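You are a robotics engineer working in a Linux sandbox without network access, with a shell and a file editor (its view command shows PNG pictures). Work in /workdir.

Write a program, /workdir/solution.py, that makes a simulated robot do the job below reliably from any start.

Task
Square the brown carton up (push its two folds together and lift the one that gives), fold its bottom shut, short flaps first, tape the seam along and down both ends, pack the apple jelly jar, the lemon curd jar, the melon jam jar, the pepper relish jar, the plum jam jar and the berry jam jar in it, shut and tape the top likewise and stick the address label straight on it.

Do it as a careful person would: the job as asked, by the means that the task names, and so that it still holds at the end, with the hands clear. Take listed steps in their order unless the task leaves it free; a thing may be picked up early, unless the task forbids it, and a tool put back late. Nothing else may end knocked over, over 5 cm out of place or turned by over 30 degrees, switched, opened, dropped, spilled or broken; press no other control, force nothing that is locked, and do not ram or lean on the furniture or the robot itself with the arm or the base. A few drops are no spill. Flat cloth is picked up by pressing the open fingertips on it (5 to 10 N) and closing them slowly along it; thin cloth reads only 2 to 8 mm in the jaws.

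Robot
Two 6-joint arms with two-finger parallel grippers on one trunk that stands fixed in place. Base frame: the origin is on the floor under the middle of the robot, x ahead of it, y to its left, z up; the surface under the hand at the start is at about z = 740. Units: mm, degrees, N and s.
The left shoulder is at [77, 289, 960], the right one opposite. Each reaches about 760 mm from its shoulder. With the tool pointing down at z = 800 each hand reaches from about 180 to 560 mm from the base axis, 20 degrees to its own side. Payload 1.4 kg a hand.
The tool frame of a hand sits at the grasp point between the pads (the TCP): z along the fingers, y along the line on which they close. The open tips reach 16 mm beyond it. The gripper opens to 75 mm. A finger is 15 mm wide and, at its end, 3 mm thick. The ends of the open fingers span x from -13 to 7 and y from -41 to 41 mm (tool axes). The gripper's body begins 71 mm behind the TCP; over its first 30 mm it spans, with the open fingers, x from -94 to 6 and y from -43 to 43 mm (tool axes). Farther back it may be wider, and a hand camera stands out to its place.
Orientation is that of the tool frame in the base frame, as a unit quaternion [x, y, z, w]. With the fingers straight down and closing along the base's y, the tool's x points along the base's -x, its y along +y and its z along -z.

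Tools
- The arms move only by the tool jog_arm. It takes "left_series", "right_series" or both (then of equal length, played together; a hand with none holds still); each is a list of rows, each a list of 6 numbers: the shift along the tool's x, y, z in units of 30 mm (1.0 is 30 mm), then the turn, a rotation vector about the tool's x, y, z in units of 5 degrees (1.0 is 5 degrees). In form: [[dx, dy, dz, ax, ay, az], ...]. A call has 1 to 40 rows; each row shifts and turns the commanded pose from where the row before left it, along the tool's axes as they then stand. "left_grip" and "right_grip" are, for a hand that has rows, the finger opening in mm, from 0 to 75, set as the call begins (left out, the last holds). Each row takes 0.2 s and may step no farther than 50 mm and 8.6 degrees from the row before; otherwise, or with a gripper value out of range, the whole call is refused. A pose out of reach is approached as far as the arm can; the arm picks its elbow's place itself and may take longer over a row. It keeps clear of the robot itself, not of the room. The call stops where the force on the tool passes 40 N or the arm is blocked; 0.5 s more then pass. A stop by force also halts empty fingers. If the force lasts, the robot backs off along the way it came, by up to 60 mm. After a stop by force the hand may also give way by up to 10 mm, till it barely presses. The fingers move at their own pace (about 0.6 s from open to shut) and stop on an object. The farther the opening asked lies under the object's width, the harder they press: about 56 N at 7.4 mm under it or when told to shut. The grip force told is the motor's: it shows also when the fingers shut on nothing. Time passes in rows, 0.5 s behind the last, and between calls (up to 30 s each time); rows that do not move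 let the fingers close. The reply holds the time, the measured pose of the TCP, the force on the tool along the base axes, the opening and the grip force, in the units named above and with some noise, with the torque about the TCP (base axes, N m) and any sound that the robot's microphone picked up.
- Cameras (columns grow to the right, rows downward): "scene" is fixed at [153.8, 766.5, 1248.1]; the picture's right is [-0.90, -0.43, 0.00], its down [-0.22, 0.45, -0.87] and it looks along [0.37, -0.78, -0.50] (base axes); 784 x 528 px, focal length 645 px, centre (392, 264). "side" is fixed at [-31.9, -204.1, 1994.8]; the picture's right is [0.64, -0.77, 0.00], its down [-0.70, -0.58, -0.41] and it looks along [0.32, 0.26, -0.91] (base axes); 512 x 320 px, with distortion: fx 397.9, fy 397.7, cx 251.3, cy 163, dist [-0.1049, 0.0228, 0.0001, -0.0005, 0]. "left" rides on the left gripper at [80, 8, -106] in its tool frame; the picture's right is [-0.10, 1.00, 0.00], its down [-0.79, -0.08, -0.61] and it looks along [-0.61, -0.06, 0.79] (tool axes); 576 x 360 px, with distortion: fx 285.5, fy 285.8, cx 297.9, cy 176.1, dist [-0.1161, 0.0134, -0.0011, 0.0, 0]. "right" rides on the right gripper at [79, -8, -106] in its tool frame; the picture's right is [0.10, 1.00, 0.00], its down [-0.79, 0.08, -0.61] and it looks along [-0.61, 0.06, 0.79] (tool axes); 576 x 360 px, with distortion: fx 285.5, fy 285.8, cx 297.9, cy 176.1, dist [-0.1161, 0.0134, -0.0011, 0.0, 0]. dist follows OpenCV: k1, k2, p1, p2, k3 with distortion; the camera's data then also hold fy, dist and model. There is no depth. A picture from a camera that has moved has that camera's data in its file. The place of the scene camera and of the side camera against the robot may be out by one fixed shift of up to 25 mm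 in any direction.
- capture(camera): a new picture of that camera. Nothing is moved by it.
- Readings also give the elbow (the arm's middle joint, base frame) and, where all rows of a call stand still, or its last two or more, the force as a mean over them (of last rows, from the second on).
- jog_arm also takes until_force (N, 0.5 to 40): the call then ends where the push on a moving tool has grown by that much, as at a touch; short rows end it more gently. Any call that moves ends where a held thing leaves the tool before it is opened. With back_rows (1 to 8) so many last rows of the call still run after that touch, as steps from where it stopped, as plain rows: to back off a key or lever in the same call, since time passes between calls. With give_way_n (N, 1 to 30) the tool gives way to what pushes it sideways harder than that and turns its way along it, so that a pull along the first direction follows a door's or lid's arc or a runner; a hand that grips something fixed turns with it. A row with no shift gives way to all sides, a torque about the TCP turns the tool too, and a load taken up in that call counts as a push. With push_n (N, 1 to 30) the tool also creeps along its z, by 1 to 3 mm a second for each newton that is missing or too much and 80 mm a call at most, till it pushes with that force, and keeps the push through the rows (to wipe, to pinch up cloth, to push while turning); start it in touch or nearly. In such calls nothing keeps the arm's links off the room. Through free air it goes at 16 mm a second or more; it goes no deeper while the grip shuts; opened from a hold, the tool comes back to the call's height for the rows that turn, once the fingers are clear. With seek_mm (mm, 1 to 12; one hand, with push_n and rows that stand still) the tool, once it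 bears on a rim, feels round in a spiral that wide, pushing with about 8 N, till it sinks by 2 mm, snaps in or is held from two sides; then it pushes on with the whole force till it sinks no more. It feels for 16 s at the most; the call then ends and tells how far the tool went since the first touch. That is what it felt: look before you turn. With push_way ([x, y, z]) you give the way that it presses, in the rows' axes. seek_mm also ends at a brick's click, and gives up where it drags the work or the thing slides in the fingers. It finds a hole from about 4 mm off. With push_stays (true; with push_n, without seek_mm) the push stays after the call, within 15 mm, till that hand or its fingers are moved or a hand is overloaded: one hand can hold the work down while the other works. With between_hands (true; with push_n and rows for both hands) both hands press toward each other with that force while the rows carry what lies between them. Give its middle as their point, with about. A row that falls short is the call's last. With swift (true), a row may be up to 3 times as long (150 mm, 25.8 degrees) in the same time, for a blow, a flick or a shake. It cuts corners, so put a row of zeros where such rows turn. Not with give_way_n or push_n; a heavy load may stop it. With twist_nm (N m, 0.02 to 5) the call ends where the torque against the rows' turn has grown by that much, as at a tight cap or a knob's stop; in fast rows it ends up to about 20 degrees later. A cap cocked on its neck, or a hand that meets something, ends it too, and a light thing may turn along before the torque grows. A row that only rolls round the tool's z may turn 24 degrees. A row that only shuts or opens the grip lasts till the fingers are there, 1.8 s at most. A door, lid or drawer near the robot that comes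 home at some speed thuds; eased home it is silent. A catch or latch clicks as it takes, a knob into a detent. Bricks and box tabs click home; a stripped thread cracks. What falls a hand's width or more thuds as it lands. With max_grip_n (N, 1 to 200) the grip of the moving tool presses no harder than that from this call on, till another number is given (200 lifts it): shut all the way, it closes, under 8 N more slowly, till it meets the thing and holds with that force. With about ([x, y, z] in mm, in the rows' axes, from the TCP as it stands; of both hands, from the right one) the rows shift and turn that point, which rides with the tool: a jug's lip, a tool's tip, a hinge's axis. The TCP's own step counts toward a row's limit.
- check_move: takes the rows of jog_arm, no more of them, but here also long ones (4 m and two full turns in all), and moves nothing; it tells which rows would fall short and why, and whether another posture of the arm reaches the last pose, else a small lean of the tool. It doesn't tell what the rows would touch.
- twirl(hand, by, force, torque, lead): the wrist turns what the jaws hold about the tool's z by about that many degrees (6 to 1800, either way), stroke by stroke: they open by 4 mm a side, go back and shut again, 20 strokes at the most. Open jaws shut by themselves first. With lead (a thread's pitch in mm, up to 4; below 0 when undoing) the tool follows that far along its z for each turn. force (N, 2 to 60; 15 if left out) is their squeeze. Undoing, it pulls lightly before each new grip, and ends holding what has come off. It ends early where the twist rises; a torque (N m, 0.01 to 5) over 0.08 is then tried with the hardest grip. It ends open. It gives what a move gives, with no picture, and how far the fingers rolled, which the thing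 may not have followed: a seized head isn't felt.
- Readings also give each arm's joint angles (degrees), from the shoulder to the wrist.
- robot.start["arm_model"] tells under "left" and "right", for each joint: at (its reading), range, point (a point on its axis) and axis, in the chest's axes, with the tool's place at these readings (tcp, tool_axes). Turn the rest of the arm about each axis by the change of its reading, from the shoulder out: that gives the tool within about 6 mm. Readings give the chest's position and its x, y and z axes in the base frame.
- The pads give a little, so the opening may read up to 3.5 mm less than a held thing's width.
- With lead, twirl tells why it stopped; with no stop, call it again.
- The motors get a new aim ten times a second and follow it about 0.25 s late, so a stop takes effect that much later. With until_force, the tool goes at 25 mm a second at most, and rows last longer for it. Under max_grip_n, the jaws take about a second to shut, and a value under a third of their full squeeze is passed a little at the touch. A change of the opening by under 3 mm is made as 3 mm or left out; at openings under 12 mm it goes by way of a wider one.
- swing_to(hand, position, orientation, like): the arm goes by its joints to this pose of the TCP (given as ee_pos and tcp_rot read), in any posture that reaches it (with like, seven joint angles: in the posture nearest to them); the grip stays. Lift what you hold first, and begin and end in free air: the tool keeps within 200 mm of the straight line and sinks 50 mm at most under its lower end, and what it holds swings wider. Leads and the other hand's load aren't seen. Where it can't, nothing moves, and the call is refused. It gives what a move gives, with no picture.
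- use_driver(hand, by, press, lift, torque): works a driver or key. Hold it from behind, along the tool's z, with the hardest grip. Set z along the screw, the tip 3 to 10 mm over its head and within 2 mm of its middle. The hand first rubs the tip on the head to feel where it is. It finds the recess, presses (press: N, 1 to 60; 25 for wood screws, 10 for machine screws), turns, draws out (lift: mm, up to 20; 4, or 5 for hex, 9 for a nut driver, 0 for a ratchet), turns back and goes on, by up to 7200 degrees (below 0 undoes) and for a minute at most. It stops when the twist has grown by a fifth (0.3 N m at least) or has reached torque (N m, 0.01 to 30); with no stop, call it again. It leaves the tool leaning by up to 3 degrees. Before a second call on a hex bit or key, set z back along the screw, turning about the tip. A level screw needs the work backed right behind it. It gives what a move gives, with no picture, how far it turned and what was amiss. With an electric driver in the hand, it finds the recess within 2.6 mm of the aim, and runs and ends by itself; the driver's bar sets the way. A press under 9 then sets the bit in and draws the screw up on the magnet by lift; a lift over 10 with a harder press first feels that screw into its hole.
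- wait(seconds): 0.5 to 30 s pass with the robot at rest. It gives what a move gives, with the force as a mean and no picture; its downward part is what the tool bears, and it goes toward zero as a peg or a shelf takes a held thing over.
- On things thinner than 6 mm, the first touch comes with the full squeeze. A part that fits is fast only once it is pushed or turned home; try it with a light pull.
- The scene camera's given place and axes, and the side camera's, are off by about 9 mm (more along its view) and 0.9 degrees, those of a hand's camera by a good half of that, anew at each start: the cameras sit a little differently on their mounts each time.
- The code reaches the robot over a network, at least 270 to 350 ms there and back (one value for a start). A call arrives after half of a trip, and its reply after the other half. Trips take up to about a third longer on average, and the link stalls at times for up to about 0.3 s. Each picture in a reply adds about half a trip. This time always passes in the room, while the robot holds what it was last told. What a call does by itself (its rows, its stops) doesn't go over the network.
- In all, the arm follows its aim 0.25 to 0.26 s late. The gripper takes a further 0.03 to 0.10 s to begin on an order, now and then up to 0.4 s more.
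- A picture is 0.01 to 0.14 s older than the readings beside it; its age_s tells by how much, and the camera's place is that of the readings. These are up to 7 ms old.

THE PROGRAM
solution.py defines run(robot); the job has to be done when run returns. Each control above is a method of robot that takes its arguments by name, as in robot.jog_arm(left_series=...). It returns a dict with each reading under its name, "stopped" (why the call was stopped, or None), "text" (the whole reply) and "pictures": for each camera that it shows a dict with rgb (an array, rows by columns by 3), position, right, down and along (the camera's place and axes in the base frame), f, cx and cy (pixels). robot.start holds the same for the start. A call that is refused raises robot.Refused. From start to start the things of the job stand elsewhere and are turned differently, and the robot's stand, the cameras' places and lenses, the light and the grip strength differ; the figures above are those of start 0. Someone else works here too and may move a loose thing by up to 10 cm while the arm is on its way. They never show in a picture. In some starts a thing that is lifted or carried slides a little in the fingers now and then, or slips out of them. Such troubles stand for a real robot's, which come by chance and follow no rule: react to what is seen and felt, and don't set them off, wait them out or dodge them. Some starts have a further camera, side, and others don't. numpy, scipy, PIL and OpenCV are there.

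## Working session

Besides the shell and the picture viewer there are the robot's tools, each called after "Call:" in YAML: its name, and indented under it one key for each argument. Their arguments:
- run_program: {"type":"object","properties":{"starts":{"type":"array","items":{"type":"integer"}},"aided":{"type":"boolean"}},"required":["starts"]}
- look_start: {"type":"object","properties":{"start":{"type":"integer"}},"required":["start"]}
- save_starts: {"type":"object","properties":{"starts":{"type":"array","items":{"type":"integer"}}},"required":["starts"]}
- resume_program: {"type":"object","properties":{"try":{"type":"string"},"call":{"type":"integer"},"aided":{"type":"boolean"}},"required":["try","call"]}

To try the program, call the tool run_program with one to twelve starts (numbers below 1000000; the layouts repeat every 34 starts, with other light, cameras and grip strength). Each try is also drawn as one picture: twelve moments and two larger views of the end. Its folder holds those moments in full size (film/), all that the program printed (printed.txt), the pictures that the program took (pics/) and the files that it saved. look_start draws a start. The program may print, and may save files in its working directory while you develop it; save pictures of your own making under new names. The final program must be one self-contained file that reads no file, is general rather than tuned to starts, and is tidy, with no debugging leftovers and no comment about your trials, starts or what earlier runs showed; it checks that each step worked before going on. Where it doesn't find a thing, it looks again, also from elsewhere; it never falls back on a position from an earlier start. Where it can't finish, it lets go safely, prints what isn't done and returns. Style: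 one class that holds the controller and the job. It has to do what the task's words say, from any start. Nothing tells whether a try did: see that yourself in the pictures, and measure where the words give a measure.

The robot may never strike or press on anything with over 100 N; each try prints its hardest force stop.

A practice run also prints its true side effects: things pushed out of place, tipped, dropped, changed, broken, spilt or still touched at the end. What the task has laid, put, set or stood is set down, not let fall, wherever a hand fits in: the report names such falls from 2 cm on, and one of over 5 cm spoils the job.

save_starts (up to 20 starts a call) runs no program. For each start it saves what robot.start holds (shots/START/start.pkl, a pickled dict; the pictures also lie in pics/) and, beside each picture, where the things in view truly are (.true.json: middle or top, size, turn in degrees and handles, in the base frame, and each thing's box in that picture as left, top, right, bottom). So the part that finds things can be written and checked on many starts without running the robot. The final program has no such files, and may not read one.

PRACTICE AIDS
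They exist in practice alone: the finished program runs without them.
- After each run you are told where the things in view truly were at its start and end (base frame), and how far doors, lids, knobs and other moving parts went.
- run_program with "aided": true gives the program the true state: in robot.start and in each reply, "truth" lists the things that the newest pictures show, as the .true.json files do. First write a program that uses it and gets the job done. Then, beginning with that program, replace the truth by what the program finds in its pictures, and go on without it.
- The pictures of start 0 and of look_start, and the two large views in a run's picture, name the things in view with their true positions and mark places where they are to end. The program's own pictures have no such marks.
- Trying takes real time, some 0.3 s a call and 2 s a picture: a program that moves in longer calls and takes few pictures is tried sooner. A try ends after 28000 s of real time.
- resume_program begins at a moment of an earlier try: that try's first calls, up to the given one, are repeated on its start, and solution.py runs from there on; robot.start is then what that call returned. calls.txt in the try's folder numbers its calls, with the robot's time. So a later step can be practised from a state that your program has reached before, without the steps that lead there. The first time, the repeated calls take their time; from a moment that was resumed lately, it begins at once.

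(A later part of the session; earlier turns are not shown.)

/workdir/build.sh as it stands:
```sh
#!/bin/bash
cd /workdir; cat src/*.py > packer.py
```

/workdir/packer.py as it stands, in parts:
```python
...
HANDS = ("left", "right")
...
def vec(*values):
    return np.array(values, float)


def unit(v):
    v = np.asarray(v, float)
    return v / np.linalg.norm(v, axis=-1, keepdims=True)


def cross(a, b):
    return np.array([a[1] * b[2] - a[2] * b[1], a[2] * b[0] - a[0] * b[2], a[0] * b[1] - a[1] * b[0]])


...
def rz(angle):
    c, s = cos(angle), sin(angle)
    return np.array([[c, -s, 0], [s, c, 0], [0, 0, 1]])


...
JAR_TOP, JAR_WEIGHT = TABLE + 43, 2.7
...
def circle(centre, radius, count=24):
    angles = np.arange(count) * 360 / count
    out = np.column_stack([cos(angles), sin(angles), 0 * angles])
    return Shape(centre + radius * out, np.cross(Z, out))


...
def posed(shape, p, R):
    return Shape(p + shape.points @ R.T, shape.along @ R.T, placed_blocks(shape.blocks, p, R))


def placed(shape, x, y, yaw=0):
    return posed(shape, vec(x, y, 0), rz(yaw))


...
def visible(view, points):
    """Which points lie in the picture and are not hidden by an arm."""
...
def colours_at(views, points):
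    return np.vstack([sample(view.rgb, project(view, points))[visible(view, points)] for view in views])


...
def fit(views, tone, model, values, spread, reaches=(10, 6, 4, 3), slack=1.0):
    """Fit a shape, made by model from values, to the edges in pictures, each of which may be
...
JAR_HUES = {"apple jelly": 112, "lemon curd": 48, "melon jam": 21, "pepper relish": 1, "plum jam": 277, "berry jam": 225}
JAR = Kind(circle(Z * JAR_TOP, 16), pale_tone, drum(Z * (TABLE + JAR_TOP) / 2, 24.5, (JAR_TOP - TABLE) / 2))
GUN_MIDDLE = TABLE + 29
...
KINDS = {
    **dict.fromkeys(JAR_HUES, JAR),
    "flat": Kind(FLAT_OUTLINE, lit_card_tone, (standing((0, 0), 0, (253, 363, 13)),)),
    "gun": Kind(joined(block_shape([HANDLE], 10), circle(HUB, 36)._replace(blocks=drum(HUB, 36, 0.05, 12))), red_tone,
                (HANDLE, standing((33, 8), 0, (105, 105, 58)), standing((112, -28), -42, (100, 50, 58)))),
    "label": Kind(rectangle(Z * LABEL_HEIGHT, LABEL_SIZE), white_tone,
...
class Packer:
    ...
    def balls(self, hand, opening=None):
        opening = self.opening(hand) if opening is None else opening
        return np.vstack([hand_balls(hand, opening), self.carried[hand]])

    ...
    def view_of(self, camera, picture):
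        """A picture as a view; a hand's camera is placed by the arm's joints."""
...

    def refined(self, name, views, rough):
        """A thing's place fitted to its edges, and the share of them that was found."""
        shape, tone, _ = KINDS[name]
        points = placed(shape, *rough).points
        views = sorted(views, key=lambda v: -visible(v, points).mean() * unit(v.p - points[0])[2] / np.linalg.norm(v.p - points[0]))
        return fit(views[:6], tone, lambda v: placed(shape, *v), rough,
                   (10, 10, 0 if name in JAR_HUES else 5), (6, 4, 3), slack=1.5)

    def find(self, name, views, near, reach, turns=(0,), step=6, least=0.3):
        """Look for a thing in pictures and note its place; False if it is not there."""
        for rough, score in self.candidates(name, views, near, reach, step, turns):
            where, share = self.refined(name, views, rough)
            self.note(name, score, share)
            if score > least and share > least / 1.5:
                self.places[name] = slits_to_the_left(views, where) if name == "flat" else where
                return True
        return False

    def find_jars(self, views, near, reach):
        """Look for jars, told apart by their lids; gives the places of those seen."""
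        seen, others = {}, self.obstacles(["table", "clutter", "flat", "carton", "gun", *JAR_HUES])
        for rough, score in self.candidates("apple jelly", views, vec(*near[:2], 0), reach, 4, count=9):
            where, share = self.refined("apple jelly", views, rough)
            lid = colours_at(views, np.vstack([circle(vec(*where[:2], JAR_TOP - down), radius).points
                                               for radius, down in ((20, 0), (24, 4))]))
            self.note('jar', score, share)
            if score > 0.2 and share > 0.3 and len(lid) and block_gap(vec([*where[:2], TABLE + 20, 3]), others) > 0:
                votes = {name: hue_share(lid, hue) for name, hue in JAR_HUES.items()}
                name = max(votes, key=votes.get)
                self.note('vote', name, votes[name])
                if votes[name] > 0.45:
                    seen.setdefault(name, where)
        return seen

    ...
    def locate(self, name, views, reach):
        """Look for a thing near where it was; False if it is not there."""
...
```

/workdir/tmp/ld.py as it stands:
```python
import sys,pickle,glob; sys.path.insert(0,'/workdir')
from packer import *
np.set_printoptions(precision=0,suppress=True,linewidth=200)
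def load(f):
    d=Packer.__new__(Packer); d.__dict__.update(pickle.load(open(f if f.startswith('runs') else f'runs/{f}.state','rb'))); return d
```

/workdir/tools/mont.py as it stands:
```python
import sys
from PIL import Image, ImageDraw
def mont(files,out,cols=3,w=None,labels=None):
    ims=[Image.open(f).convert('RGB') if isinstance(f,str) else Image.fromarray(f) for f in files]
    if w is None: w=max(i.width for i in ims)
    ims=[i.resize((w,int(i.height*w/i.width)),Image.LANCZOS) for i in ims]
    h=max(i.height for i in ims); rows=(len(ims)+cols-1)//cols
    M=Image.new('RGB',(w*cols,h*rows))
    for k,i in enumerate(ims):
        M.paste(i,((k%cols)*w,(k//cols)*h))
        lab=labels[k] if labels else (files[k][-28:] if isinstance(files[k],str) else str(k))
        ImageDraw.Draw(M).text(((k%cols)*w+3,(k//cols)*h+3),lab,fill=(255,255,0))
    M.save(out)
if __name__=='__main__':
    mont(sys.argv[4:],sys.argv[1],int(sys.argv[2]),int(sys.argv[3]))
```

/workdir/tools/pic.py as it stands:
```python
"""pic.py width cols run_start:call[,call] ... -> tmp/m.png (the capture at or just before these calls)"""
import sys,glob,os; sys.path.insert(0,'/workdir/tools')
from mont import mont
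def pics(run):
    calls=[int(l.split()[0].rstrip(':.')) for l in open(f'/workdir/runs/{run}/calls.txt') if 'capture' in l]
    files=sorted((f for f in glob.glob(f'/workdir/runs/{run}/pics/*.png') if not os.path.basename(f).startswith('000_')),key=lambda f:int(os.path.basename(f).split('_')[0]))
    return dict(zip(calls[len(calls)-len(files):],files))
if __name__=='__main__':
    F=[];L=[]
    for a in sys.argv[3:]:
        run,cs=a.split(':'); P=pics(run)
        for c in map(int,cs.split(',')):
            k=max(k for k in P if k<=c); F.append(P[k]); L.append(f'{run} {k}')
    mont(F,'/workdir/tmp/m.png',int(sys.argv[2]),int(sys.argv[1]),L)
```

```bash
cd /workdir; cat src/20_model.py src/30_shapes.py; sed -n 1,185p src/10_geometry.py | grep -n "def \|^[A-Z_]* =" 
```

```text
def droop(hand, q, effort):
    """How far the links stand from their motors under their weight and the torques that they exert."""
    weight = weight_torques(hand, q)
    return SAG * weight - FLEX * effort + LASH * np.tanh((weight - effort) / 0.05)


# What a start leaves unknown about an arm: its joints' zeros, the place and the tilt of its foot,
# and the place and the turn of its camera.
OFFSET, FOOT, TILT, MOUNT = slice(0, 6), slice(6, 9), slice(9, 12), slice(12, 18)
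ARM_SPREAD = np.r_[1.2, 1.5, 1.5, 2.5, 1.7, 2.2, [6.0] * 3, 0.4, 0.4, 0, [5.0] * 3, [0.5] * 3]
SCENE_SPREAD = vec(15, 15, 15, 0.8, 0.8, 0.8)
# The edges that outline the tip of an open finger in its hand's camera, in tool axes.
FINGER_EDGES = vec([[5, 37.5, 16.2], [-4, 37.5, 15.6]], [[-4, 37.5, 15.6], [-11, 37.5, 8.8]],
                   [[6.2, 40.5, 13.5], [6.2, 44.7, -8.5]])
FINGERS = np.array([FINGER_EDGES * (1, -1, 1), FINGER_EDGES])


def true_pose(hand, q, error):
    (p, R), tilt = forward(hand, q + error[OFFSET]), turn(error[TILT])
    return shoulder(hand) + error[FOOT] + tilt @ (p - shoulder(hand)), tilt @ R


def true_inverse(hand, p, R, error):
    tilt = turn(error[TILT])
    q = inverse(hand, shoulder(hand) + tilt.T @ (p - shoulder(hand) - error[FOOT]), tilt.T @ R)[0]
    return q - error[OFFSET]


# ---------------------------------------------------------------- shapes, to keep clear of things

Block = namedtuple("Block", "centre axes half")
TABLE = 740.0
CLEAR = 25.0
ROBOT_BODY = [Block(vec(0, 0, 795), np.eye(3), vec(172, 430, 60)), Block(vec(-50, 0, 1200), np.eye(3), vec(70, 70, 400))]
ROBOT_BODY += [Block(shoulder(hand) - 40 * Z, np.eye(3), vec(50, 50, 80)) for hand in HANDS]
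TABLE_TOP = Block(vec(500, 0, TABLE - 500), np.eye(3), vec(2000, 2000, 500))


def hand_balls(hand, opening):
    """Balls (x, y, z, radius) that fill the fingers, the gripper and the camera, in tool axes."""
    finger = [(-3, 1, 9, 8), (-5, 3, -8, 10), (-7, 5, -28, 13), (-28, 6, -38, 12), (-8, 8, -48, 14),
              (-50, 8, -54, 13), (-10, 24, -68, 16), (-44, 22, -68, 16), (-78, 22, -68, 16)]
    balls = [(x, s * (opening / 2 + y), z, r) for x, y, z, r in finger for s in (-1, 1)]
    balls += [(x, y, -87, 21) for x in (-14, -44, -74) for y in (-24, 24)]
    side = 8 * SIDE[hand]
    return np.array(balls + [(-44, 0, -120, 32), (-44, 0, -160, 34), (12, side, -135, 14),
                             (45, side, -128, 12), (80, side, -115, 22)], float)


def moved(balls, p, R):
    return np.column_stack([p + balls[:, :3] @ R.T, balls[:, 3]])


def arm_balls(hand, q, balls):
    """The hand's balls and the arm's in the base frame."""
    p, R, points, axes = chain(hand, q)
    motor, ahead = SIDE[hand] * axes[4], unit(points[3] - points[2])
    elbow = points[2] + ahead * 35 + cross(ahead, axes[2]) * 45
    wrist = [points[4] + motor * 64, points[4] + motor * 20, (points[3] + points[4]) / 2]
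    links = [*wrist, *np.linspace(points[3], elbow, 6), *np.linspace(points[2], points[1], 6)[:-1]]
    return np.vstack([moved(balls, p, R), np.column_stack([links, [36, 33, 35, 48, 46, 45, 45, 47, 52, 46, 45, 45, 45, 45]])])


def gap(a, b):
    """The least distance between two sets of balls."""
    return (np.linalg.norm(a[:, None, :3] - b[:, :3], axis=2) - a[:, None, 3] - b[:, 3]).min()


def stacked(blocks):
    return [np.array(part) for part in zip(*blocks)]


def block_gap(balls, stack):
    """The least distance between balls and stacked blocks."""
    centres, axes, halves = stack
    out = np.abs((balls[None, :, :3] - centres[:, None]) @ axes) - halves[:, None]
    return (np.linalg.norm(np.maximum(out, 0), axis=2) + np.minimum(out.max(2), 0) - balls[:, 3]).min()


def hits(eye, points, blocks):
    """Which rays from an eye through points meet a block."""
    centres, axes, halves = stacked(blocks)
    start, along = (eye - centres)[:, None] @ axes, (points - eye) @ axes + 1e-9
    middle, half = -start / along, halves[:, None] / np.abs(along)
    return ((middle - half).max(2) < (middle + half).min(2)).any(0)


def standing(place_on_table, yaw, size):
    """A block that stands on the table."""
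    return Block(vec(*place_on_table[:2], TABLE + size[2] / 2), rz(yaw), vec(*size) / 2)


def route(start, goal, clearance, extra):
    """Joint waypoints of a short path between two postures that keeps CLEAR, or less near its
    ends where they have less. `extra` are postures worth passing through."""
    weights = vec(1, 1, 1, 0.5, 0.5, 0.3)
    ends = [(q, clearance(q) - 2) for q in (start, goal)]

    def free(q, need):
        return clearance(q) >= min(need, *(c + np.linalg.norm((q - end) * weights) for end, c in ends))

    def passable(a, b, need):
        count = 2 + int(np.linalg.norm((b - a) * weights) / 2)
        return all(free(a + (b - a) * t, need) for t in rng.permutation(np.linspace(0, 1, count + 1)[1:-1]))

    rng = np.random.default_rng(0)
    for need, samples in ((CLEAR, 0), (CLEAR, 80), (CLEAR / 2, 160), (3, 240)):
        drawn = [start + (goal - start) * np.clip(rng.uniform(-0.3, 1.3), 0, 1)
                 + rng.normal(size=6) * rng.uniform(3, 25) for _ in range(samples)]
        nodes = np.array([start, goal] + [q for q in np.clip(extra + drawn, LOW + (4, 4, 22, 4, 4, 4), HIGH - 4) if free(q, need)])
        cost = np.linalg.norm((nodes[:, None] - nodes) * weights, axis=2) + 5
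        known = set()
        for _ in range(400):
            before = dijkstra(cost, indices=1, return_predecessors=True)[1]
            if before[0] < 0:
                break
            path = [0]
            while path[-1] != 1:
                path.append(before[path[-1]])
            for a, b in zip(path, path[1:]):
                if (a, b) not in known and not passable(nodes[a], nodes[b], need):
                    cost[a, b] = cost[b, a] = 0
                    break
                known.add((a, b))
            else:
                return nodes[path]
    return None
18:HANDS = ("left", "right")
19:OTHER = {"left": "right", "right": "left"}
20:SIDE = {"left": 1, "right": -1}
21:LOW = np.array([-148.0, -88, 2, -88, 2, -118])
22:HIGH = np.array([173.0, 118, 175, 88, 178, 118])
24:FOREARM = np.array([245.0, 0, 60])
25:HAND_OFFSET = np.array([44.0, 0, 166.3])
26:FLANGE = np.array([[0.0, 0, 1], [0, 1, 0], [-1, 0, 0]])
27:GIVE = np.degrees(1 / np.array([80.0, 80, 80, 10, 10, 10]))  # servo give, degrees per N m
28:FRICTION = np.array([0.35, 0.9, 1.0, 1.0, 0.65, 0.6])  # how far a joint rests short of its aim
31:FLEX = np.array([0.09, 0.08, 0.08, 0.2, 0.2, 0.2])
32:SAG = np.array([0, 0.03, 0, 0.26, 0, 0])
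33:LASH = np.array([0, 0.15, 0.15, 0.13, 0.14, 0.09])
34:PLAY = np.array([0.15, 0.06, 0.01, 0.01, 0.06, 0.07])
35:LINK_MASS = (1.4, 1.0, 0.45, 0.4, 0.7)
36:WIDE = 75  # the widest opening
37:TIP = np.array([-3.0, 0, 16])
38:DOWN = np.diag([-1.0, 1, -1])
40:NONE = np.zeros(3)
46:def vec(*values):
50:def unit(v):
55:def cross(a, b):
59:def cos(angle):
63:def sin(angle):
67:def atan(y, x):
71:def wrap(angle, period=360):
75:def rx(angle):
80:def ry(angle):
85:def rz(angle):
90:def turn(rotation_vector):
94:def turn_of(R):
98:def frame(z, y):
105:def lean(azimuth, tilt, roll=0):
110:def place(point, R, force=NONE, at=TIP):
116:def blend(a, b, t):
123:def shoulder(hand):
127:def chain(hand, q):
143:def forward(hand, q):
147:def inverse(hand, p, R):
170:def torques(hand, q, force, at):
176:def weight_torques(hand, q):
```

```bash
cd /workdir; python tools/pic.py 500 3 127_start53:542,546,550 127_start43:167,241,272; grep -h "locate" runs/12[67]_start*/log.txt | grep -v gun | grep -v label | sed 's/.*err//' | tr -d '[]' | awk 'NF==3{d=sqrt($1*$1+$2*$2); b=int(d/2)*2; h[b]++} END{for(k=0;k<60;k+=2) if(h[k]) print k, h[k]}'; ls runs/127_start53/pics | head; cat runs/127_start53/pics/$(ls runs/127_start53/pics | grep json | tail -1) | head -c 900
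```

```text
0 122
2 194
4 118
6 37
8 13
10 4
12 13
14 9
16 30
18 4
20 1
22 3
28 1
30 1
38 1
44 1
52 1
56 2
000_left.json
000_left.png
000_right.json
000_right.png
000_scene.json
000_scene.png
000_side.json
000_side.png
004_scene.json
004_scene.png
{"position": [368.7, 958.9, 1086.1], "right": [-0.9878, -0.1554, 0.0], "down": [-0.0388, 0.2469, -0.9683], "along": [0.1505, -0.9565, -0.2499], "f": 644.8, "cx": 392.0, "cy": 264.0, "age_s": 0.048}
```

View /workdir/tmp/m.png

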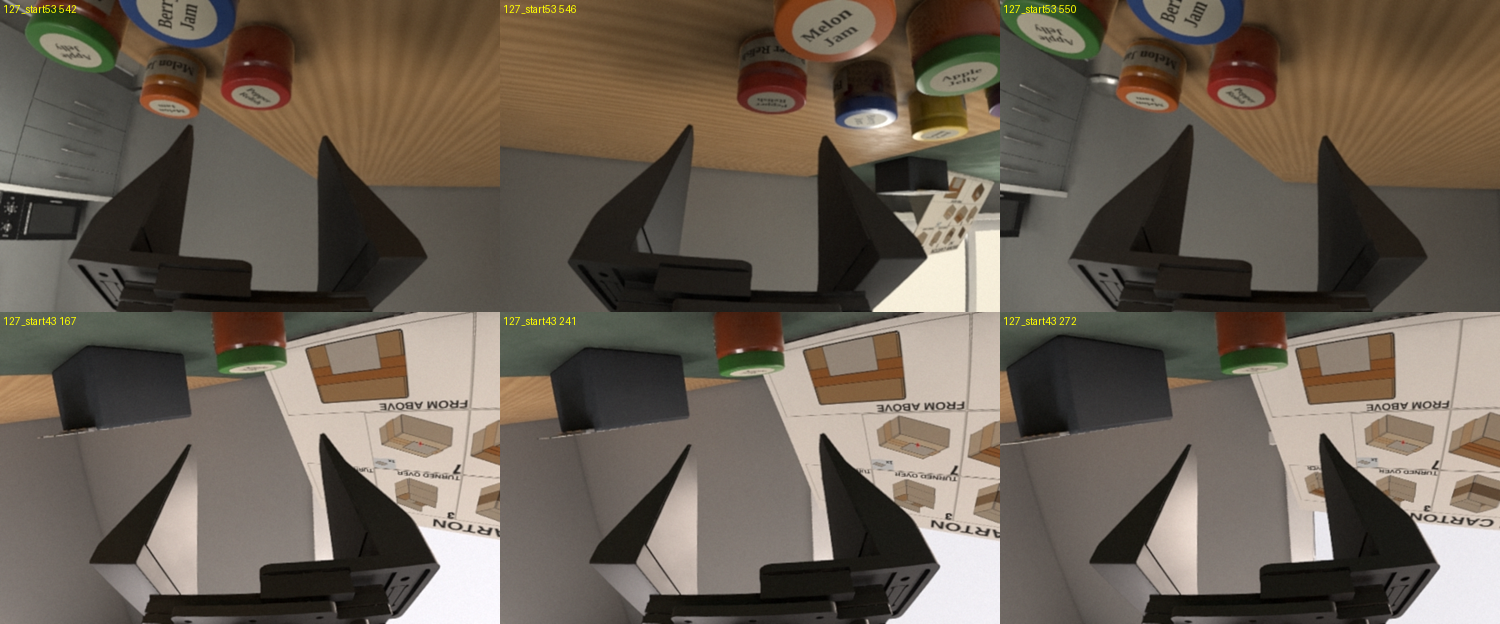

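```bash
cd /workdir; ./build.sh; cat > tmp/jz.py <<'E'
import sys,re,json,glob,os; sys.path.insert(0,'/workdir/tmp'); sys.path.insert(0,'/workdir/tools')
from ld import *
from pic import pics
from PIL import Image
np.set_printoptions(precision=1,suppress=True,linewidth=200)
def picture(f):
    j=json.load(open(f[:-4]+'.json')); j['rgb']=np.array(Image.open(f).convert('RGB')); return j
def cases(pattern,want):
    for d in sorted(glob.glob('runs/'+pattern)):
        run=d[5:]
        if not os.path.exists(d+'/1.state'): continue
        s=load(run+'/1'); P=pics(run)
        s.reading=dict(s.reading,left_opening=75,right_opening=75)
        for l in open(d+'/log.txt'):
            m=re.match(r'\s*(\d+) locate (.*) (\d+) (True|False) \[(.*?)\] moved \[(.*?)\] err \[(.*?)\]',l)
            if not m or not want(m): continue
            n=int(m[1]); est,mv,err=(np.array(m[k].split(),float) for k in (5,6,7))
            if n not in P: continue
            cam=P[n].split('_')[-1][:-4]
            if cam not in HANDS: continue
            v=s.view_of(cam,picture(P[n]))
            v=v._replace(arms=v.arms[:len(s.balls(cam))-3])
            yield run,n,m[2],int(m[3]),m[4]=='True',s,v,est,est-mv,est-err
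if __name__=='__main__':
    out=[]
    for run,n,name,reach,ok,s,v,est,before,true in cases('12[67]_start*',lambda m:m[2] in JAR_HUES and m[4]=='True'):
        shape,tone,_=JAR
        to=vec(*true[:2],JAR_TOP)-v.p; el=np.degrees(np.arcsin(-to[2]/np.linalg.norm(to))); u=unit(to*(1,1,0)); w=cross(Z,u)
        row=[el,np.linalg.norm(to),(est-true)@u,(est-true)@w,(before-true)@u,(before-true)@w]
        for sz in (4,10):
            val,share=fit([v],tone,lambda q:posed(shape,q,np.eye(3)),est*(1,1,0),(10,10,sz),(6,4,3,3),slack=0.3)
            row+=[(val-true)@u,(val-true)@w,val[2],share]
        out.append((run,n,name,row))
    pickle.dump(out,open('tmp/jz.pkl','wb'))
    A=np.array([o[3] for o in out])
    for lo,hi in ((0,15),(15,25),(25,35),(35,45),(45,60),(60,91)):
        k=(A[:,0]>=lo)&(A[:,0]<hi)
        if k.any(): print(lo,hi,k.sum(),'\n mean',A[k].mean(0),'\n sd  ',A[k].std(0))
E
time python tmp/jz.py
```

```text
0 15 24 
 mean [  8.6 195.9 -11.1   1.2 -10.8   1.  -14.2  -0.2   0.5   0.5 -14.4  -0.2   0.5   0.5] 
 sd   [ 3.2 11.8  7.7  1.8  8.   5.   8.7  2.   1.9  0.2  9.3  2.   2.   0.1]
15 25 19 
 mean [ 19.5 178.7  -1.   -0.9  -2.4  -0.6  -9.7   0.    4.4   0.7 -10.    0.1   4.5   0.7] 
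 sd   [2.3 8.4 5.1 1.  3.4 2.1 1.6 1.5 2.6 0.2 2.2 1.6 2.8 0.2]
25 35 111 
 mean [ 27.7 179.8   6.7  -1.   -2.3  -0.4  -8.8  -0.1   8.9   0.8  -9.4  -0.1   9.2   0.8] 
 sd   [1.8 7.1 8.2 4.  4.6 9.5 2.4 2.7 2.8 0.1 2.  2.7 2.9 0.1]
35 45 14 
 mean [ 41.6 185.9  -1.8  -1.5  -1.    0.6  -8.9   0.2   8.6   0.8  -9.3   0.2   9.    0.8] 
 sd   [1.6 7.5 3.2 1.1 2.6 1.8 1.2 1.4 2.1 0.  1.3 1.4 2.2 0. ]
45 60 239 
 mean [ 55.4 192.3  -0.9  -0.8  -0.7   0.3  -7.2   0.1  11.5   0.8  -7.6   0.1  12.2   0.8] 
 sd   [ 1.7 11.1  3.2  1.5  5.   4.3  1.7  1.5  2.4  0.   1.7  1.5  2.6  0. ]
60 91 91 
 mean [ 65.5 214.6   1.   -0.2  -2.4  -1.4  -4.3   0.5  13.3   0.8  -5.3   0.6  15.8   0.8] 
 sd   [ 4.4 42.3  2.2  2.3 19.3  7.1  1.8  2.1  2.2  0.   2.   2.   3.6  0. ]
real	0m43.076s
user	0m39.091s
sys	0m4.823s
```

```bash
cd /workdir; cat > tmp/jz2.py <<'E'
from jz import *
C=list(cases('12[67]_start*',lambda m:m[2] in JAR_HUES and m[4]=='True'))
for r in (17.0,17.3):
    out=[]
    for run,n,name,reach,ok,s,v,est,before,true in C:
        shape=circle(Z*JAR_TOP,r); tone=JAR.tone
        to=vec(*true[:2],JAR_TOP)-v.p; el=np.degrees(np.arcsin(-to[2]/np.linalg.norm(to))); u=unit(to*(1,1,0)); w=cross(Z,u)
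        row=[el,(est-true)@u,(est-true)@w]
        for sz,slack in ((0,1.5),(6,0.5)):
            val,share=fit([v],tone,lambda q:posed(shape,q,np.eye(3)),est*(1,1,0),(10,10,sz),(6,4,3),slack=slack)
            row+=[(val-true)@u,(val-true)@w,val[2],share]
        out.append((run,n,name,row))
    pickle.dump(out,open(f'tmp/jz{r}.pkl','wb'))
    A=np.array([o[3] for o in out]); print('radius',r)
    for lo,hi in ((0,15),(15,25),(25,35),(35,45),(45,60),(60,91)):
        k=(A[:,0]>=lo)&(A[:,0]<hi)
        if k.any(): print(lo,hi,k.sum(),'\n mean',A[k].mean(0),'\n sd  ',A[k].std(0))
E
cd /workdir; time PYTHONPATH=$PYTHONPATH:/workdir/tmp python tmp/jz2.py
```

```text
radius 17.0
0 15 24 
 mean [  8.6 -11.1   1.2 -12.    0.3   0.    0.5  -9.3   0.1  -0.3   0.5] 
 sd   [ 3.2  7.7  1.8 10.4  1.9  0.   0.1 11.3  1.9  1.7  0.1]
15 25 19 
 mean [19.5 -1.  -0.9  0.3  0.3  0.   0.7 -2.2  0.3  1.9  0.7] 
 sd   [2.3 5.1 1.  3.9 1.7 0.  0.2 4.7 1.7 2.2 0.1]
25 35 111 
 mean [27.7  6.7 -1.   4.9 -0.1  0.   0.8 -0.3 -0.1  4.7  0.8] 
 sd   [1.8 8.2 4.  4.9 2.9 0.  0.1 1.7 2.9 3.  0.1]
35 45 14 
 mean [41.6 -1.8 -1.5 -0.4  0.2  0.   0.8 -1.3  0.2  2.   0.8] 
 sd   [1.6 3.2 1.1 1.4 1.4 0.  0.  1.  1.4 2.4 0. ]
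45 60 239 
 mean [55.4 -0.9 -0.8 -0.5  0.1  0.   0.8 -1.3  0.1  3.2  0.8] 
 sd   [1.7 3.2 1.5 2.  1.6 0.  0.1 1.6 1.6 2.6 0. ]
60 91 91 
 mean [65.5  1.  -0.2  0.6  0.6  0.   0.8 -0.2  0.6  4.7  0.8] 
 sd   [4.4 2.2 2.3 1.5 2.2 0.  0.  1.4 2.1 2.3 0. ]
radius 17.3
0 15 24 
 mean [  8.6 -11.1   1.2 -11.3   0.3   0.    0.5  -7.5   0.1  -0.6   0.5] 
 sd   [ 3.2  7.7  1.8 11.   1.8  0.   0.1 11.7  1.9  1.6  0.1]
15 25 19 
 mean [19.5 -1.  -0.9  1.7  0.3  0.   0.7  0.9  0.2  0.8  0.7] 
 sd   [2.3 5.1 1.  4.2 1.6 0.  0.2 3.6 1.7 2.2 0.2]
25 35 111 
 mean [27.7  6.7 -1.   5.7 -0.1  0.   0.8  2.4 -0.1  3.4  0.8] 
 sd   [1.8 8.2 4.  4.2 2.9 0.  0.1 1.7 2.9 3.1 0.1]
35 45 14 
 mean [41.6 -1.8 -1.5  1.   0.2  0.   0.8  1.1  0.2 -0.1  0.8] 
 sd   [1.6 3.2 1.1 1.4 1.5 0.  0.  1.  1.5 2.5 0. ]
45 60 239 
 mean [55.4 -0.9 -0.8  0.6  0.1  0.   0.8  0.5  0.1  0.5  0.8] 
 sd   [1.7 3.2 1.5 1.8 1.6 0.  0.  1.5 1.6 2.7 0. ]
60 91 91 
 mean [65.5  1.  -0.2  1.4  0.6  0.   0.8  1.2  0.6  1.6  0.8] 
 sd   [4.4 2.2 2.3 1.4 2.2 0.  0.  1.4 2.2 2.3 0. ]
real	1m11.740s
user	0m46.740s
sys	0m24.477s
```

```bash
cd /workdir; grep -h -n "locate gun" runs/127_start61/log.txt | head -40; echo; grep -h "locate gun 24" runs/12[67]_start*/log.txt | sed 's/.*err//' | tr -d '[]' | awk 'NF==3{d=sqrt($1*$1+$2*$2); b=int(d/2)*2; h[b]++} END{for(k=0;k<60;k+=2) if(h[k]) print k, h[k]}'; grep -c "locate gun 24 False" runs/12[67]_start*/log.txt | tr '\n' ' '; python - <<'E'
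import pickle,numpy as np
np.set_printoptions(precision=1,suppress=True,linewidth=200)
for o in pickle.load(open('tmp/jz17.3.pkl','rb')):
    if o[3][0]<22: print(o[0],o[1],o[2][:5],np.array(o[3]))
E
```

```text
413:   313 locate gun 36 True [482.1 434.9   7. ] moved [ 0.8  2.8 -1.5] err [3.6 1.6 0.5]
417:   317 locate gun 24 True [493.2 436.5   7. ] moved [11.1  1.6  0.1] err [14.7  3.2  0.6]
525:   409 locate gun 24 True [457.9 461.8 -30.1] moved [-10.8   5.3  -0.1] err [ 2.7 -2.4  0.5]
529:   412 locate gun 24 True [458.  460.5 -30.5] moved [ 0.1 -1.3 -0.4] err [ 2.7 -3.7  0.1]
974:   776 locate gun 24 True [457.9 460.8 -30.3] moved [-0.1  0.3  0.2] err [ 1.7 -3.3  0.3]
1057:   835 locate gun 36 True [465.4 461.9 -30.5] moved [ 7.5  1.1 -0.1] err [ 5.2 -4.3  0.1]
1062:   839 locate gun 24 False [465.4 461.9 -30.5] moved [0. 0. 0.] err [ 5.2 -4.3  0.1]
1066:   842 locate gun 36 True [463.7 462.7 -30.6] moved [-1.7  0.8 -0.1] err [ 3.5 -3.5  0. ]
1070:   845 locate gun 24 True [484.9 451.3 -30.6] moved [ 21.2 -11.4  -0.1] err [ 24.6 -14.9  -0. ]
1075:   849 locate gun 24 True [466.  465.5 -28.5] moved [-18.9  14.2   2.1] err [ 5.8 -0.7  2.1]
1080:   853 locate gun 24 True [488.  455.5 -27.8] moved [ 22.1 -10.    0.7] err [ 27.8 -10.7   2.8]
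1084:   856 locate gun 24 True [467.4 465.8 -27.4] moved [-20.6  10.3   0.3] err [ 7.2 -0.4  3.2]
1098:   867 locate gun 36 True [464.3 463.5 -29.4] moved [-3.1 -2.3 -2. ] err [ 4.1 -2.7  1.2]
1103:   871 locate gun 24 True [486.3 451.  -30.1] moved [ 22.1 -12.4  -0.7] err [ 26.1 -15.1   0.5]
1108:   875 locate gun 24 True [483.6 453.5 -29.6] moved [-2.8  2.5  0.5] err [ 23.3 -12.6   1. ]
1122:   887 locate gun 36 True [459.1 434.9   7. ] moved [-23.   -0.    0.1] err [-0.3  0.7  0.6]
1127:   891 locate gun 24 True [434.  430.2   5.8] moved [-25.   -4.7  -1.3] err [-25.4  -4.   -0.6]
1130:   893 locate gun 24 True [425.  431.2   6.8] moved [-9.  1.  1.] err [-34.4  -2.9   0.4]
1145:   906 locate gun 36 True [518.1 441.3   7.3] moved [36.   6.4  0.3] err [-0.3  1.7  0.9]
1151:   911 locate gun 24 False [518.1 441.3   7.3] moved [0. 0. 0.] err [-0.3  1.7  0.9]
1155:   914 locate gun 36 True [517.7 441.9   7.3] moved [-0.4  0.6  0. ] err [-0.7  2.3  0.9]
1159:   917 locate gun 24 True [493.4 435.9   6.2] moved [-24.4  -6.   -1.1] err [-25.   -3.7  -0.2]
1162:   919 locate gun 24 True [490.4 436.9   7. ] moved [-3.   1.1  0.8] err [-28.1  -2.7   0.6]
1187:   940 locate gun 36 True [508.7 439.6   7. ] moved [26.6  4.7  0. ] err [0.3 1.1 0.6]
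1192:   944 locate gun 24 True [520.1 441.4   7.1] moved [11.4  1.8  0.1] err [11.7  2.9  0.7]
1206:   956 locate gun 36 True [469.1 435.1   6.8] moved [-12.9   0.2  -0.1] err [-0.3  0.9  0.4]

0 18
2 34
4 17
6 12
12 1
14 1
24 5
26 2
28 4
30 2
34 1
runs/126_start11/log.txt:0 runs/126_start13/log.txt:0 runs/126_start14/log.txt:0 runs/126_start15/log.txt:0 runs/126_start16/log.txt:0 runs/126_start19/log.txt:0 runs/126_start22/log.txt:0 runs/126_start23/log.txt:0 runs/126_start3/log.txt:0 runs/126_start6/log.txt:0 runs/126_start8/log.txt:0 runs/126_start9/log.txt:0 runs/127_start37/log.txt:0 runs/127_start43/log.txt:0 runs/127_start53/log.txt:0 runs/127_start58/log.txt:0 runs/127_start59/log.txt:0 runs/127_start61/log.txt:2 runs/127_start62/log.txt:0 runs/127_start63/log.txt:0 runs/127_start64/log.txt:0 runs/127_start65/log.txt:0 runs/127_start66/log.txt:0 runs/127_start67/log.txt:0 126_start13 188 plum  [12.7 -1.1  3.3  5.8  0.7  0.   0.6  4.   0.7  1.5  0.6]
126_start14 174 plum  [14.6 -8.  -0.1 -0.3 -0.1  0.   0.6  3.  -0.1 -2.1  0.6]
126_start14 188 plum  [13.5  6.7 -0.1  6.1  0.4  0.   0.7  2.1  0.3  3.1  0.7]
126_start16 188 plum  [19.4 -4.6  0.3  0.3  0.9  0.   0.7  1.7  0.9 -1.3  0.7]
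126_start16 203 plum  [19.8  1.7  0.   5.7  1.2  0.   0.8  3.7  1.1  2.   0.8]
126_start19 169 plum  [19.2 -4.9 -0.9 -8.6  1.3  0.   0.3 -9.7  1.4  0.5  0.3]
126_start19 184 plum  [18.7 -1.9 -2.4  2.7 -0.8  0.   0.8  0.9 -0.8  2.   0.8]
126_start3 186 plum  [ 14.8 -10.6   0.3  -6.8  -2.7   0.    0.8   0.7  -2.7  -3.8   0.8]
126_start3 200 plum  [ 11.1 -13.5   2.9 -14.    2.3   0.    0.7 -16.3   2.6   1.    0.6]
126_start6 156 berry [16.4 -3.4  0.3  1.1  0.5  0.   0.8  1.6  0.5 -0.   0.8]
126_start6 170 berry [16.3  8.  -1.2  5.  -1.   0.   0.8  0.9 -1.   3.5  0.8]
126_start8 165 plum  [18.6 -8.9 -0.9 -1.7 -0.7  0.   0.7  1.4 -0.8 -2.1  0.7]
126_start8 178 plum  [16.7  3.8 -0.7  6.1  0.6  0.   0.8  2.5  0.5  3.2  0.8]
126_start9 158 apple [  6.3 -16.8   0.7 -20.8   2.1   0.    0.4 -12.8   1.6  -1.8   0.4]
126_start9 163 apple [  5.7 -16.9   0.4 -22.1  -0.4   0.    0.5  -8.7  -2.2  -1.8   0.6]
126_start9 180 apple [  7.1 -15.4   1.2 -16.6  -0.9   0.    0.6 -14.5  -1.1  -0.4   0.6]
126_start9 198 apple [  7.5 -14.9   0.7 -16.9   2.4   0.    0.6 -11.9   2.1  -1.1   0.6]
126_start9 218 apple [  5.1 -16.3   0.4 -23.6   0.3   0.    0.4 -12.4   1.2  -2.    0.5]
127_start37 184 plum  [16.3 -2.7  0.4  2.1  1.1  0.   0.8  2.7  1.1 -0.4  0.8]
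127_start37 195 plum  [13.4  3.1  1.6  8.7 -0.3  0.   0.8  6.  -0.3  1.9  0.8]
127_start43 167 apple [  7.8 -12.7  -0.1  -7.9   0.5   0.    0.6  -2.5   0.6  -1.3   0.6]
127_start43 189 apple [  6.5 -18.5   3.  -29.8   1.2   0.    0.4 -31.5   1.3   0.8   0.4]
127_start43 205 apple [  6.8  -7.7  -0.8 -12.3   0.8   0.    0.4  -4.7   0.2  -1.6   0.4]
127_start43 220 apple [  6.6 -19.4   5.4 -27.7   1.7   0.    0.4 -27.4   1.7   0.2   0.4]
127_start43 224 apple [ 5.8 -9.9 -0.3 -5.6 -3.   0.   0.4 -2.1 -3.  -0.8  0.4]
127_start43 241 apple [  7.2  -8.2   0.  -12.2   1.7   0.    0.4   1.7   0.5  -2.5   0.5]
127_start43 264 apple [  5.7 -28.1   4.7 -28.2   3.9   0.    0.5 -30.8   3.9   1.2   0.5]
127_start43 268 apple [ 5.7 -5.5 -0.5 -0.1 -3.4  0.   0.4  4.9 -3.5 -1.1  0.4]
127_start43 272 apple [  7.4  -7.   -0.7 -11.6   0.8   0.    0.4   1.2  -0.6  -2.1   0.4]
127_start43 300 apple [  6.  -22.5   5.1 -20.6   2.    0.    0.3 -27.9   2.4   1.4   0.3]
127_start43 303 apple [ 7.2 -6.9  0.1 -3.6  0.6  0.   0.4  3.8  0.4 -1.6  0.4]
127_start43 306 apple [  8.1  -7.9  -0.1 -10.4  -2.5   0.    0.5  -6.5  -2.9  -0.7   0.4]
127_start53 176 plum  [19.8 -6.2 -2.  -4.9  1.2  0.   0.3 -8.3  1.   1.5  0.3]
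127_start53 190 plum  [19.2 11.8 -2.1  8.4 -2.   0.   0.8  3.4 -1.9  4.6  0.8]
127_start58 169 melon [16.6 -9.1  0.3 -4.5 -2.9  0.   0.7  2.8 -3.1 -4.8  0.7]
127_start58 180 melon [13.5 -8.2  0.8  0.2 -0.6  0.   0.8  1.7 -0.7 -0.8  0.8]
127_start64 163 plum  [20.8 -2.9 -1.7  1.6 -1.3  0.   0.7  3.2 -1.3 -1.5  0.7]
127_start64 178 plum  [21.3 -1.  -1.4  4.   0.1  0.   0.8  2.7  0.1  1.5  0.8]
127_start65 157 berry [21.2 -2.6  0.2  2.1  3.9  0.   0.8  2.2  3.8 -0.1  0.8]
127_start65 171 berry [21.7 -0.2 -2.5  3.6 -1.   0.   0.8  1.7 -1.   2.   0.8]
127_start67 163 melon [21.1  1.6 -1.8 -0.9  3.6  0.   0.6 -2.   3.6  0.9  0.6]
```

```bash
cd /workdir; python tools/pic.py 500 3 127_start61:317,409,845,849,891,887
```

```text
(no output)
```

View /workdir/tmp/m.png

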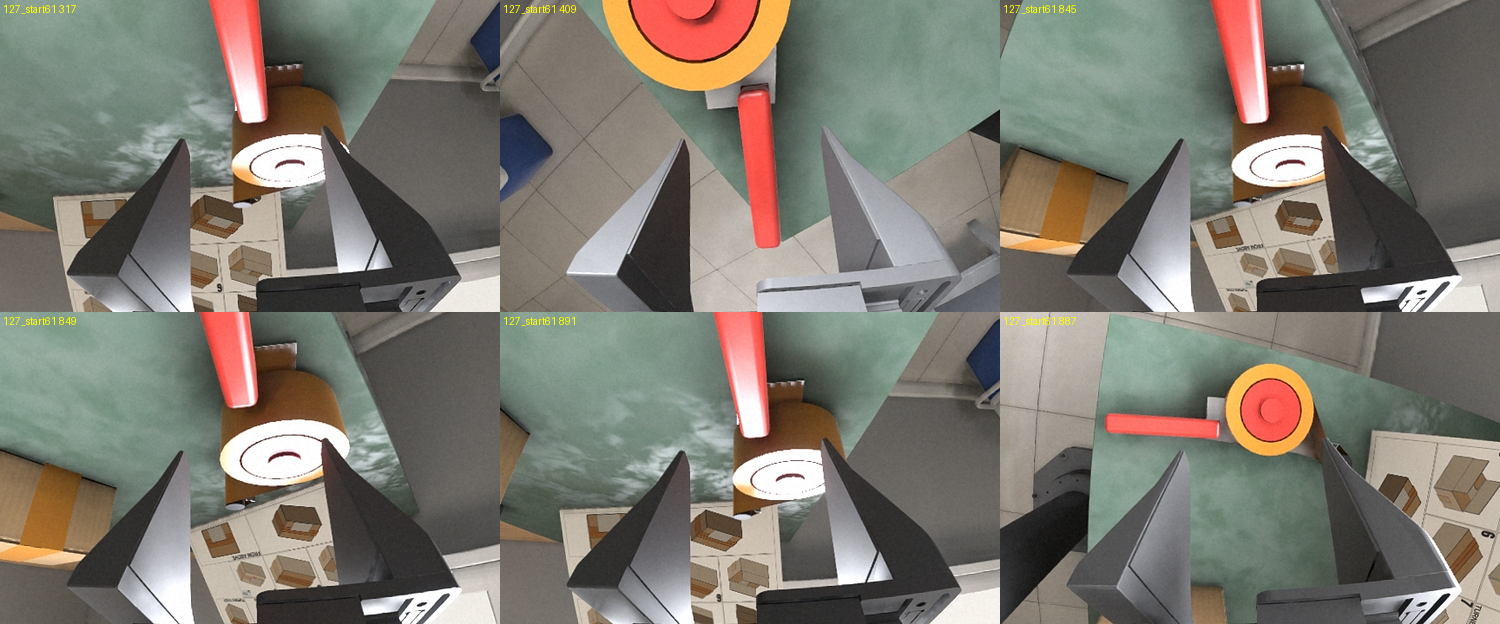

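```bash
cd /workdir; python - <<'E'
import sys; sys.path.insert(0,'tools'); from sub import *
sub('38','circle(Z * JAR_TOP, 16)','circle(Z * JAR_TOP, 17.2)')
cut('50','    def refined(self','    def find(self','''    def refined(self, name, views, rough):
        """A thing's place fitted to its edges, how much too high it seems, and the share of the edges that was found."""
        (shape, tone, _), jar = KINDS[name], name in JAR_HUES
        points = placed(shape, *rough).points
        views = sorted(views, key=lambda v: -visible(v, points).mean() * unit(v.p - points[0])[2] / np.linalg.norm(v.p - points[0]))
        values, share = fit(views[:6], tone, lambda v: posed(shape, v[[0, 1, 3]], rz(v[2])), np.r_[rough, 0],
                            (10, 10, 0, 6) if jar else (10, 10, 5, 0), (6, 4, 3), slack=1.5)
        return values[:3], values[3], share

''')
sub('50','''            where, share = self.refined(name, views, rough)
''','''            where, _, share = self.refined(name, views, rough)
''')
sub('50','''            where, share = self.refined("apple jelly", views, rough)
            lid = colours_at(views, np.vstack([circle(vec(*where[:2], JAR_TOP - down), radius).points
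                                               for radius, down in ((20, 0), (24, 4))]))''','''            where, rise, share = self.refined("apple jelly", views, rough)
            lid = colours_at(views, np.vstack([circle(vec(*where[:2], JAR_TOP + rise - down), radius).points
                                               for radius, down in ((21, 0), (24.5, 4))]))''')
E
./build.sh; cat > tmp/jz3.py <<'E'
from jz import *
import multiprocessing as mp
cv2.setNumThreads(1)
def job(pattern):
    out=[]; rng=np.random.default_rng(0)
    for run,n,name,reach,ok,s,v,est,before,true in cases(pattern,lambda m:m[2] in JAR_HUES and m[3]=='24'):
        to=vec(*true[:2],JAR_TOP)-v.p; el=np.degrees(np.arcsin(-to[2]/np.linalg.norm(to))); u=unit(to*(1,1,0)); w=cross(Z,u)
        s.places={name:true*(1,1,0)+rng.normal(size=3)*(3,3,0)}; s.carton=None; notes=[]; s.note=lambda *a: notes.append(a)
        got=s.locate(name,[v],24); e=s.places[name]-true
        out.append((run,n,name,[el,ok,got,(est-true)@u,(est-true)@w,e@u,e@w],[x[2] for x in notes if x[0]=='vote' and x[1]==name][:1]))
    return out
if __name__=='__main__':
    out=sum(mp.Pool(2).map(job,['126_start*','127_start*']),[])
    pickle.dump(out,open('tmp/jz3.pkl','wb'))
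    A=np.array([o[3] for o in out],float)
    for lo,hi in ((0,10),(10,15),(15,25),(25,35),(35,45),(45,60),(60,91)):
        k=(A[:,0]>=lo)&(A[:,0]<hi)
        if k.any(): print(lo,hi,k.sum(),'\n mean',A[k].mean(0),'\n sd  ',A[k].std(0))
    for o in out:
        r=o[3]
        if not r[2] or np.hypot(*r[5:7])>7 or min(o[4]+[1])<0.55: print(o[0],o[1],o[2][:5],np.array(r,float),o[4])
E
time OMP_NUM_THREADS=1 OPENBLAS_NUM_THREADS=1 python tmp/jz3.py
```

```text
0 10 18 
 mean [  6.6   0.9   1.  -15.4   0.4 -13.7  -0.3] 
 sd   [ 0.8  0.2  0.   8.9  3.8 11.7  2.3]
10 15 8 
 mean [13.5  0.9  1.  -4.2  1.  -0.9 -0.4] 
 sd   [1.2 0.3 0.  6.6 1.4 8.5 1.1]
15 25 21 
 mean [19.3  0.9  1.  -1.  -0.8 -0.7  0.6] 
 sd   [2.3 0.3 0.  4.8 1.1 5.4 1.9]
25 35 114 
 mean [27.7  1.   1.   6.5 -1.   1.6 -0.2] 
 sd   [1.8 0.2 0.2 8.3 3.9 1.8 2.9]
35 45 16 
 mean [41.1  0.9  1.  -5.3 -3.4  0.5  0. ] 
 sd   [ 2.1  0.3  0.  20.5  6.   1.2  1.5]
45 60 241 
 mean [55.2  1.   1.  -1.6 -1.  -0.1  0.1] 
 sd   [1.9 0.1 0.  7.1 5.  1.5 1.6]
60 91 80 
 mean [64.9  1.   1.   0.8 -1.5  0.8  0.8] 
 sd   [ 3.5  0.2  0.1  8.7 10.7  1.3  2.1]
126_start13 164 plum  [ 15.5   0.    1.   -2.3   0.2 -14.8   0.6] [np.float64(0.9229648240170527)]
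126_start13 171 plum  [ 14.7   0.    1.   -2.4  -0.8 -22.9  -1.3] [np.float64(0.9392567404390431)]
126_start15 208 plum  [26.   0.   0.  -7.6 -1.1  5.2 -7.6] []
126_start23 490 apple [26.6  1.   1.   8.4 -3.1  3.2  0.7] [np.float64(0.5282971462300278)]
126_start23 593 berry [ 80.6   0.    0.  -20.2 -89.7  -0.5  -1.3] []
126_start9 158 apple [  6.3   1.    1.  -16.8   0.7 -21.4   2.2] [np.float64(0.9519987698784095)]
126_start9 163 apple [  5.7   1.    1.  -16.9   0.4 -18.   -3.9] [np.float64(0.7266030883008242)]
126_start9 180 apple [  7.1   1.    1.  -15.4   1.2 -15.9  -1.1] [np.float64(0.9285582250486212)]
126_start9 198 apple [  7.5   1.    1.  -14.9   0.7 -14.9   2.2] [np.float64(0.9624879273875837)]
126_start9 218 apple [  5.1   1.    1.  -16.3   0.4 -27.3  -0.1] [np.float64(0.679772574214373)]
127_start37 167 melon [32.7  1.   1.   9.1  8.5  1.9  9.7] [np.float64(0.8336657095829625)]
127_start43 189 apple [  6.5   1.    1.  -18.5   3.  -33.9   1.1] [np.float64(0.9055908790540572)]
127_start43 205 apple [  6.8   1.    1.   -7.7  -0.8 -11.9   0.7] [np.float64(0.9764161518730526)]
127_start43 220 apple [  6.6   1.    1.  -19.4   5.4 -30.5   1.5] [np.float64(0.9085183234689126)]
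127_start43 241 apple [ 7.2  1.   1.  -8.2  0.  -8.9 -0.7] [np.float64(0.9456095818148276)]
127_start43 264 apple [  5.7   1.    1.  -28.1   4.7 -28.4   4. ] [np.float64(0.7796417188635243)]
127_start43 272 apple [ 7.4  1.   1.  -7.  -0.7 -8.6 -1.5] [np.float64(0.943788361577911)]
127_start43 292 apple [  6.1   0.    1.  -42.7 -13.   -8.1  -0.9] [np.float64(0.8579077902577324)]
127_start43 300 apple [  6.    1.    1.  -22.5   5.1 -23.4   1.2] [np.float64(0.9012804916028581)]
127_start53 169 plum  [19.5  0.   1.   0.2  0.8 -8.6  4. ] [np.float64(0.9556294469054116)]
127_start53 176 plum  [ 19.8   1.    1.   -6.2  -2.  -15.9   3.1] [np.float64(0.9447999037952367)]
127_start59 200 peppe [39.   1.   1.  -3.2 -3.2 -1.3 -2.4] [np.float64(0.530543241657901)]
127_start66 461 apple [26.1  0.   0.  -4.6 -1.7 -2.5 -3.7] [np.float64(0.40859889297521657)]
127_start66 468 apple [25.4  1.   0.  -5.2 -3.9 -4.2 -2.2] [np.float64(0.42539321105222955)]
real	0m31.609s
user	0m52.118s
sys	0m3.584s
```

```bash
cd /workdir; python tools/pic.py 500 3 127_start66:461,468 126_start15:208 126_start23:490 127_start59:200 126_start13:171
```

```text
(no output)
```

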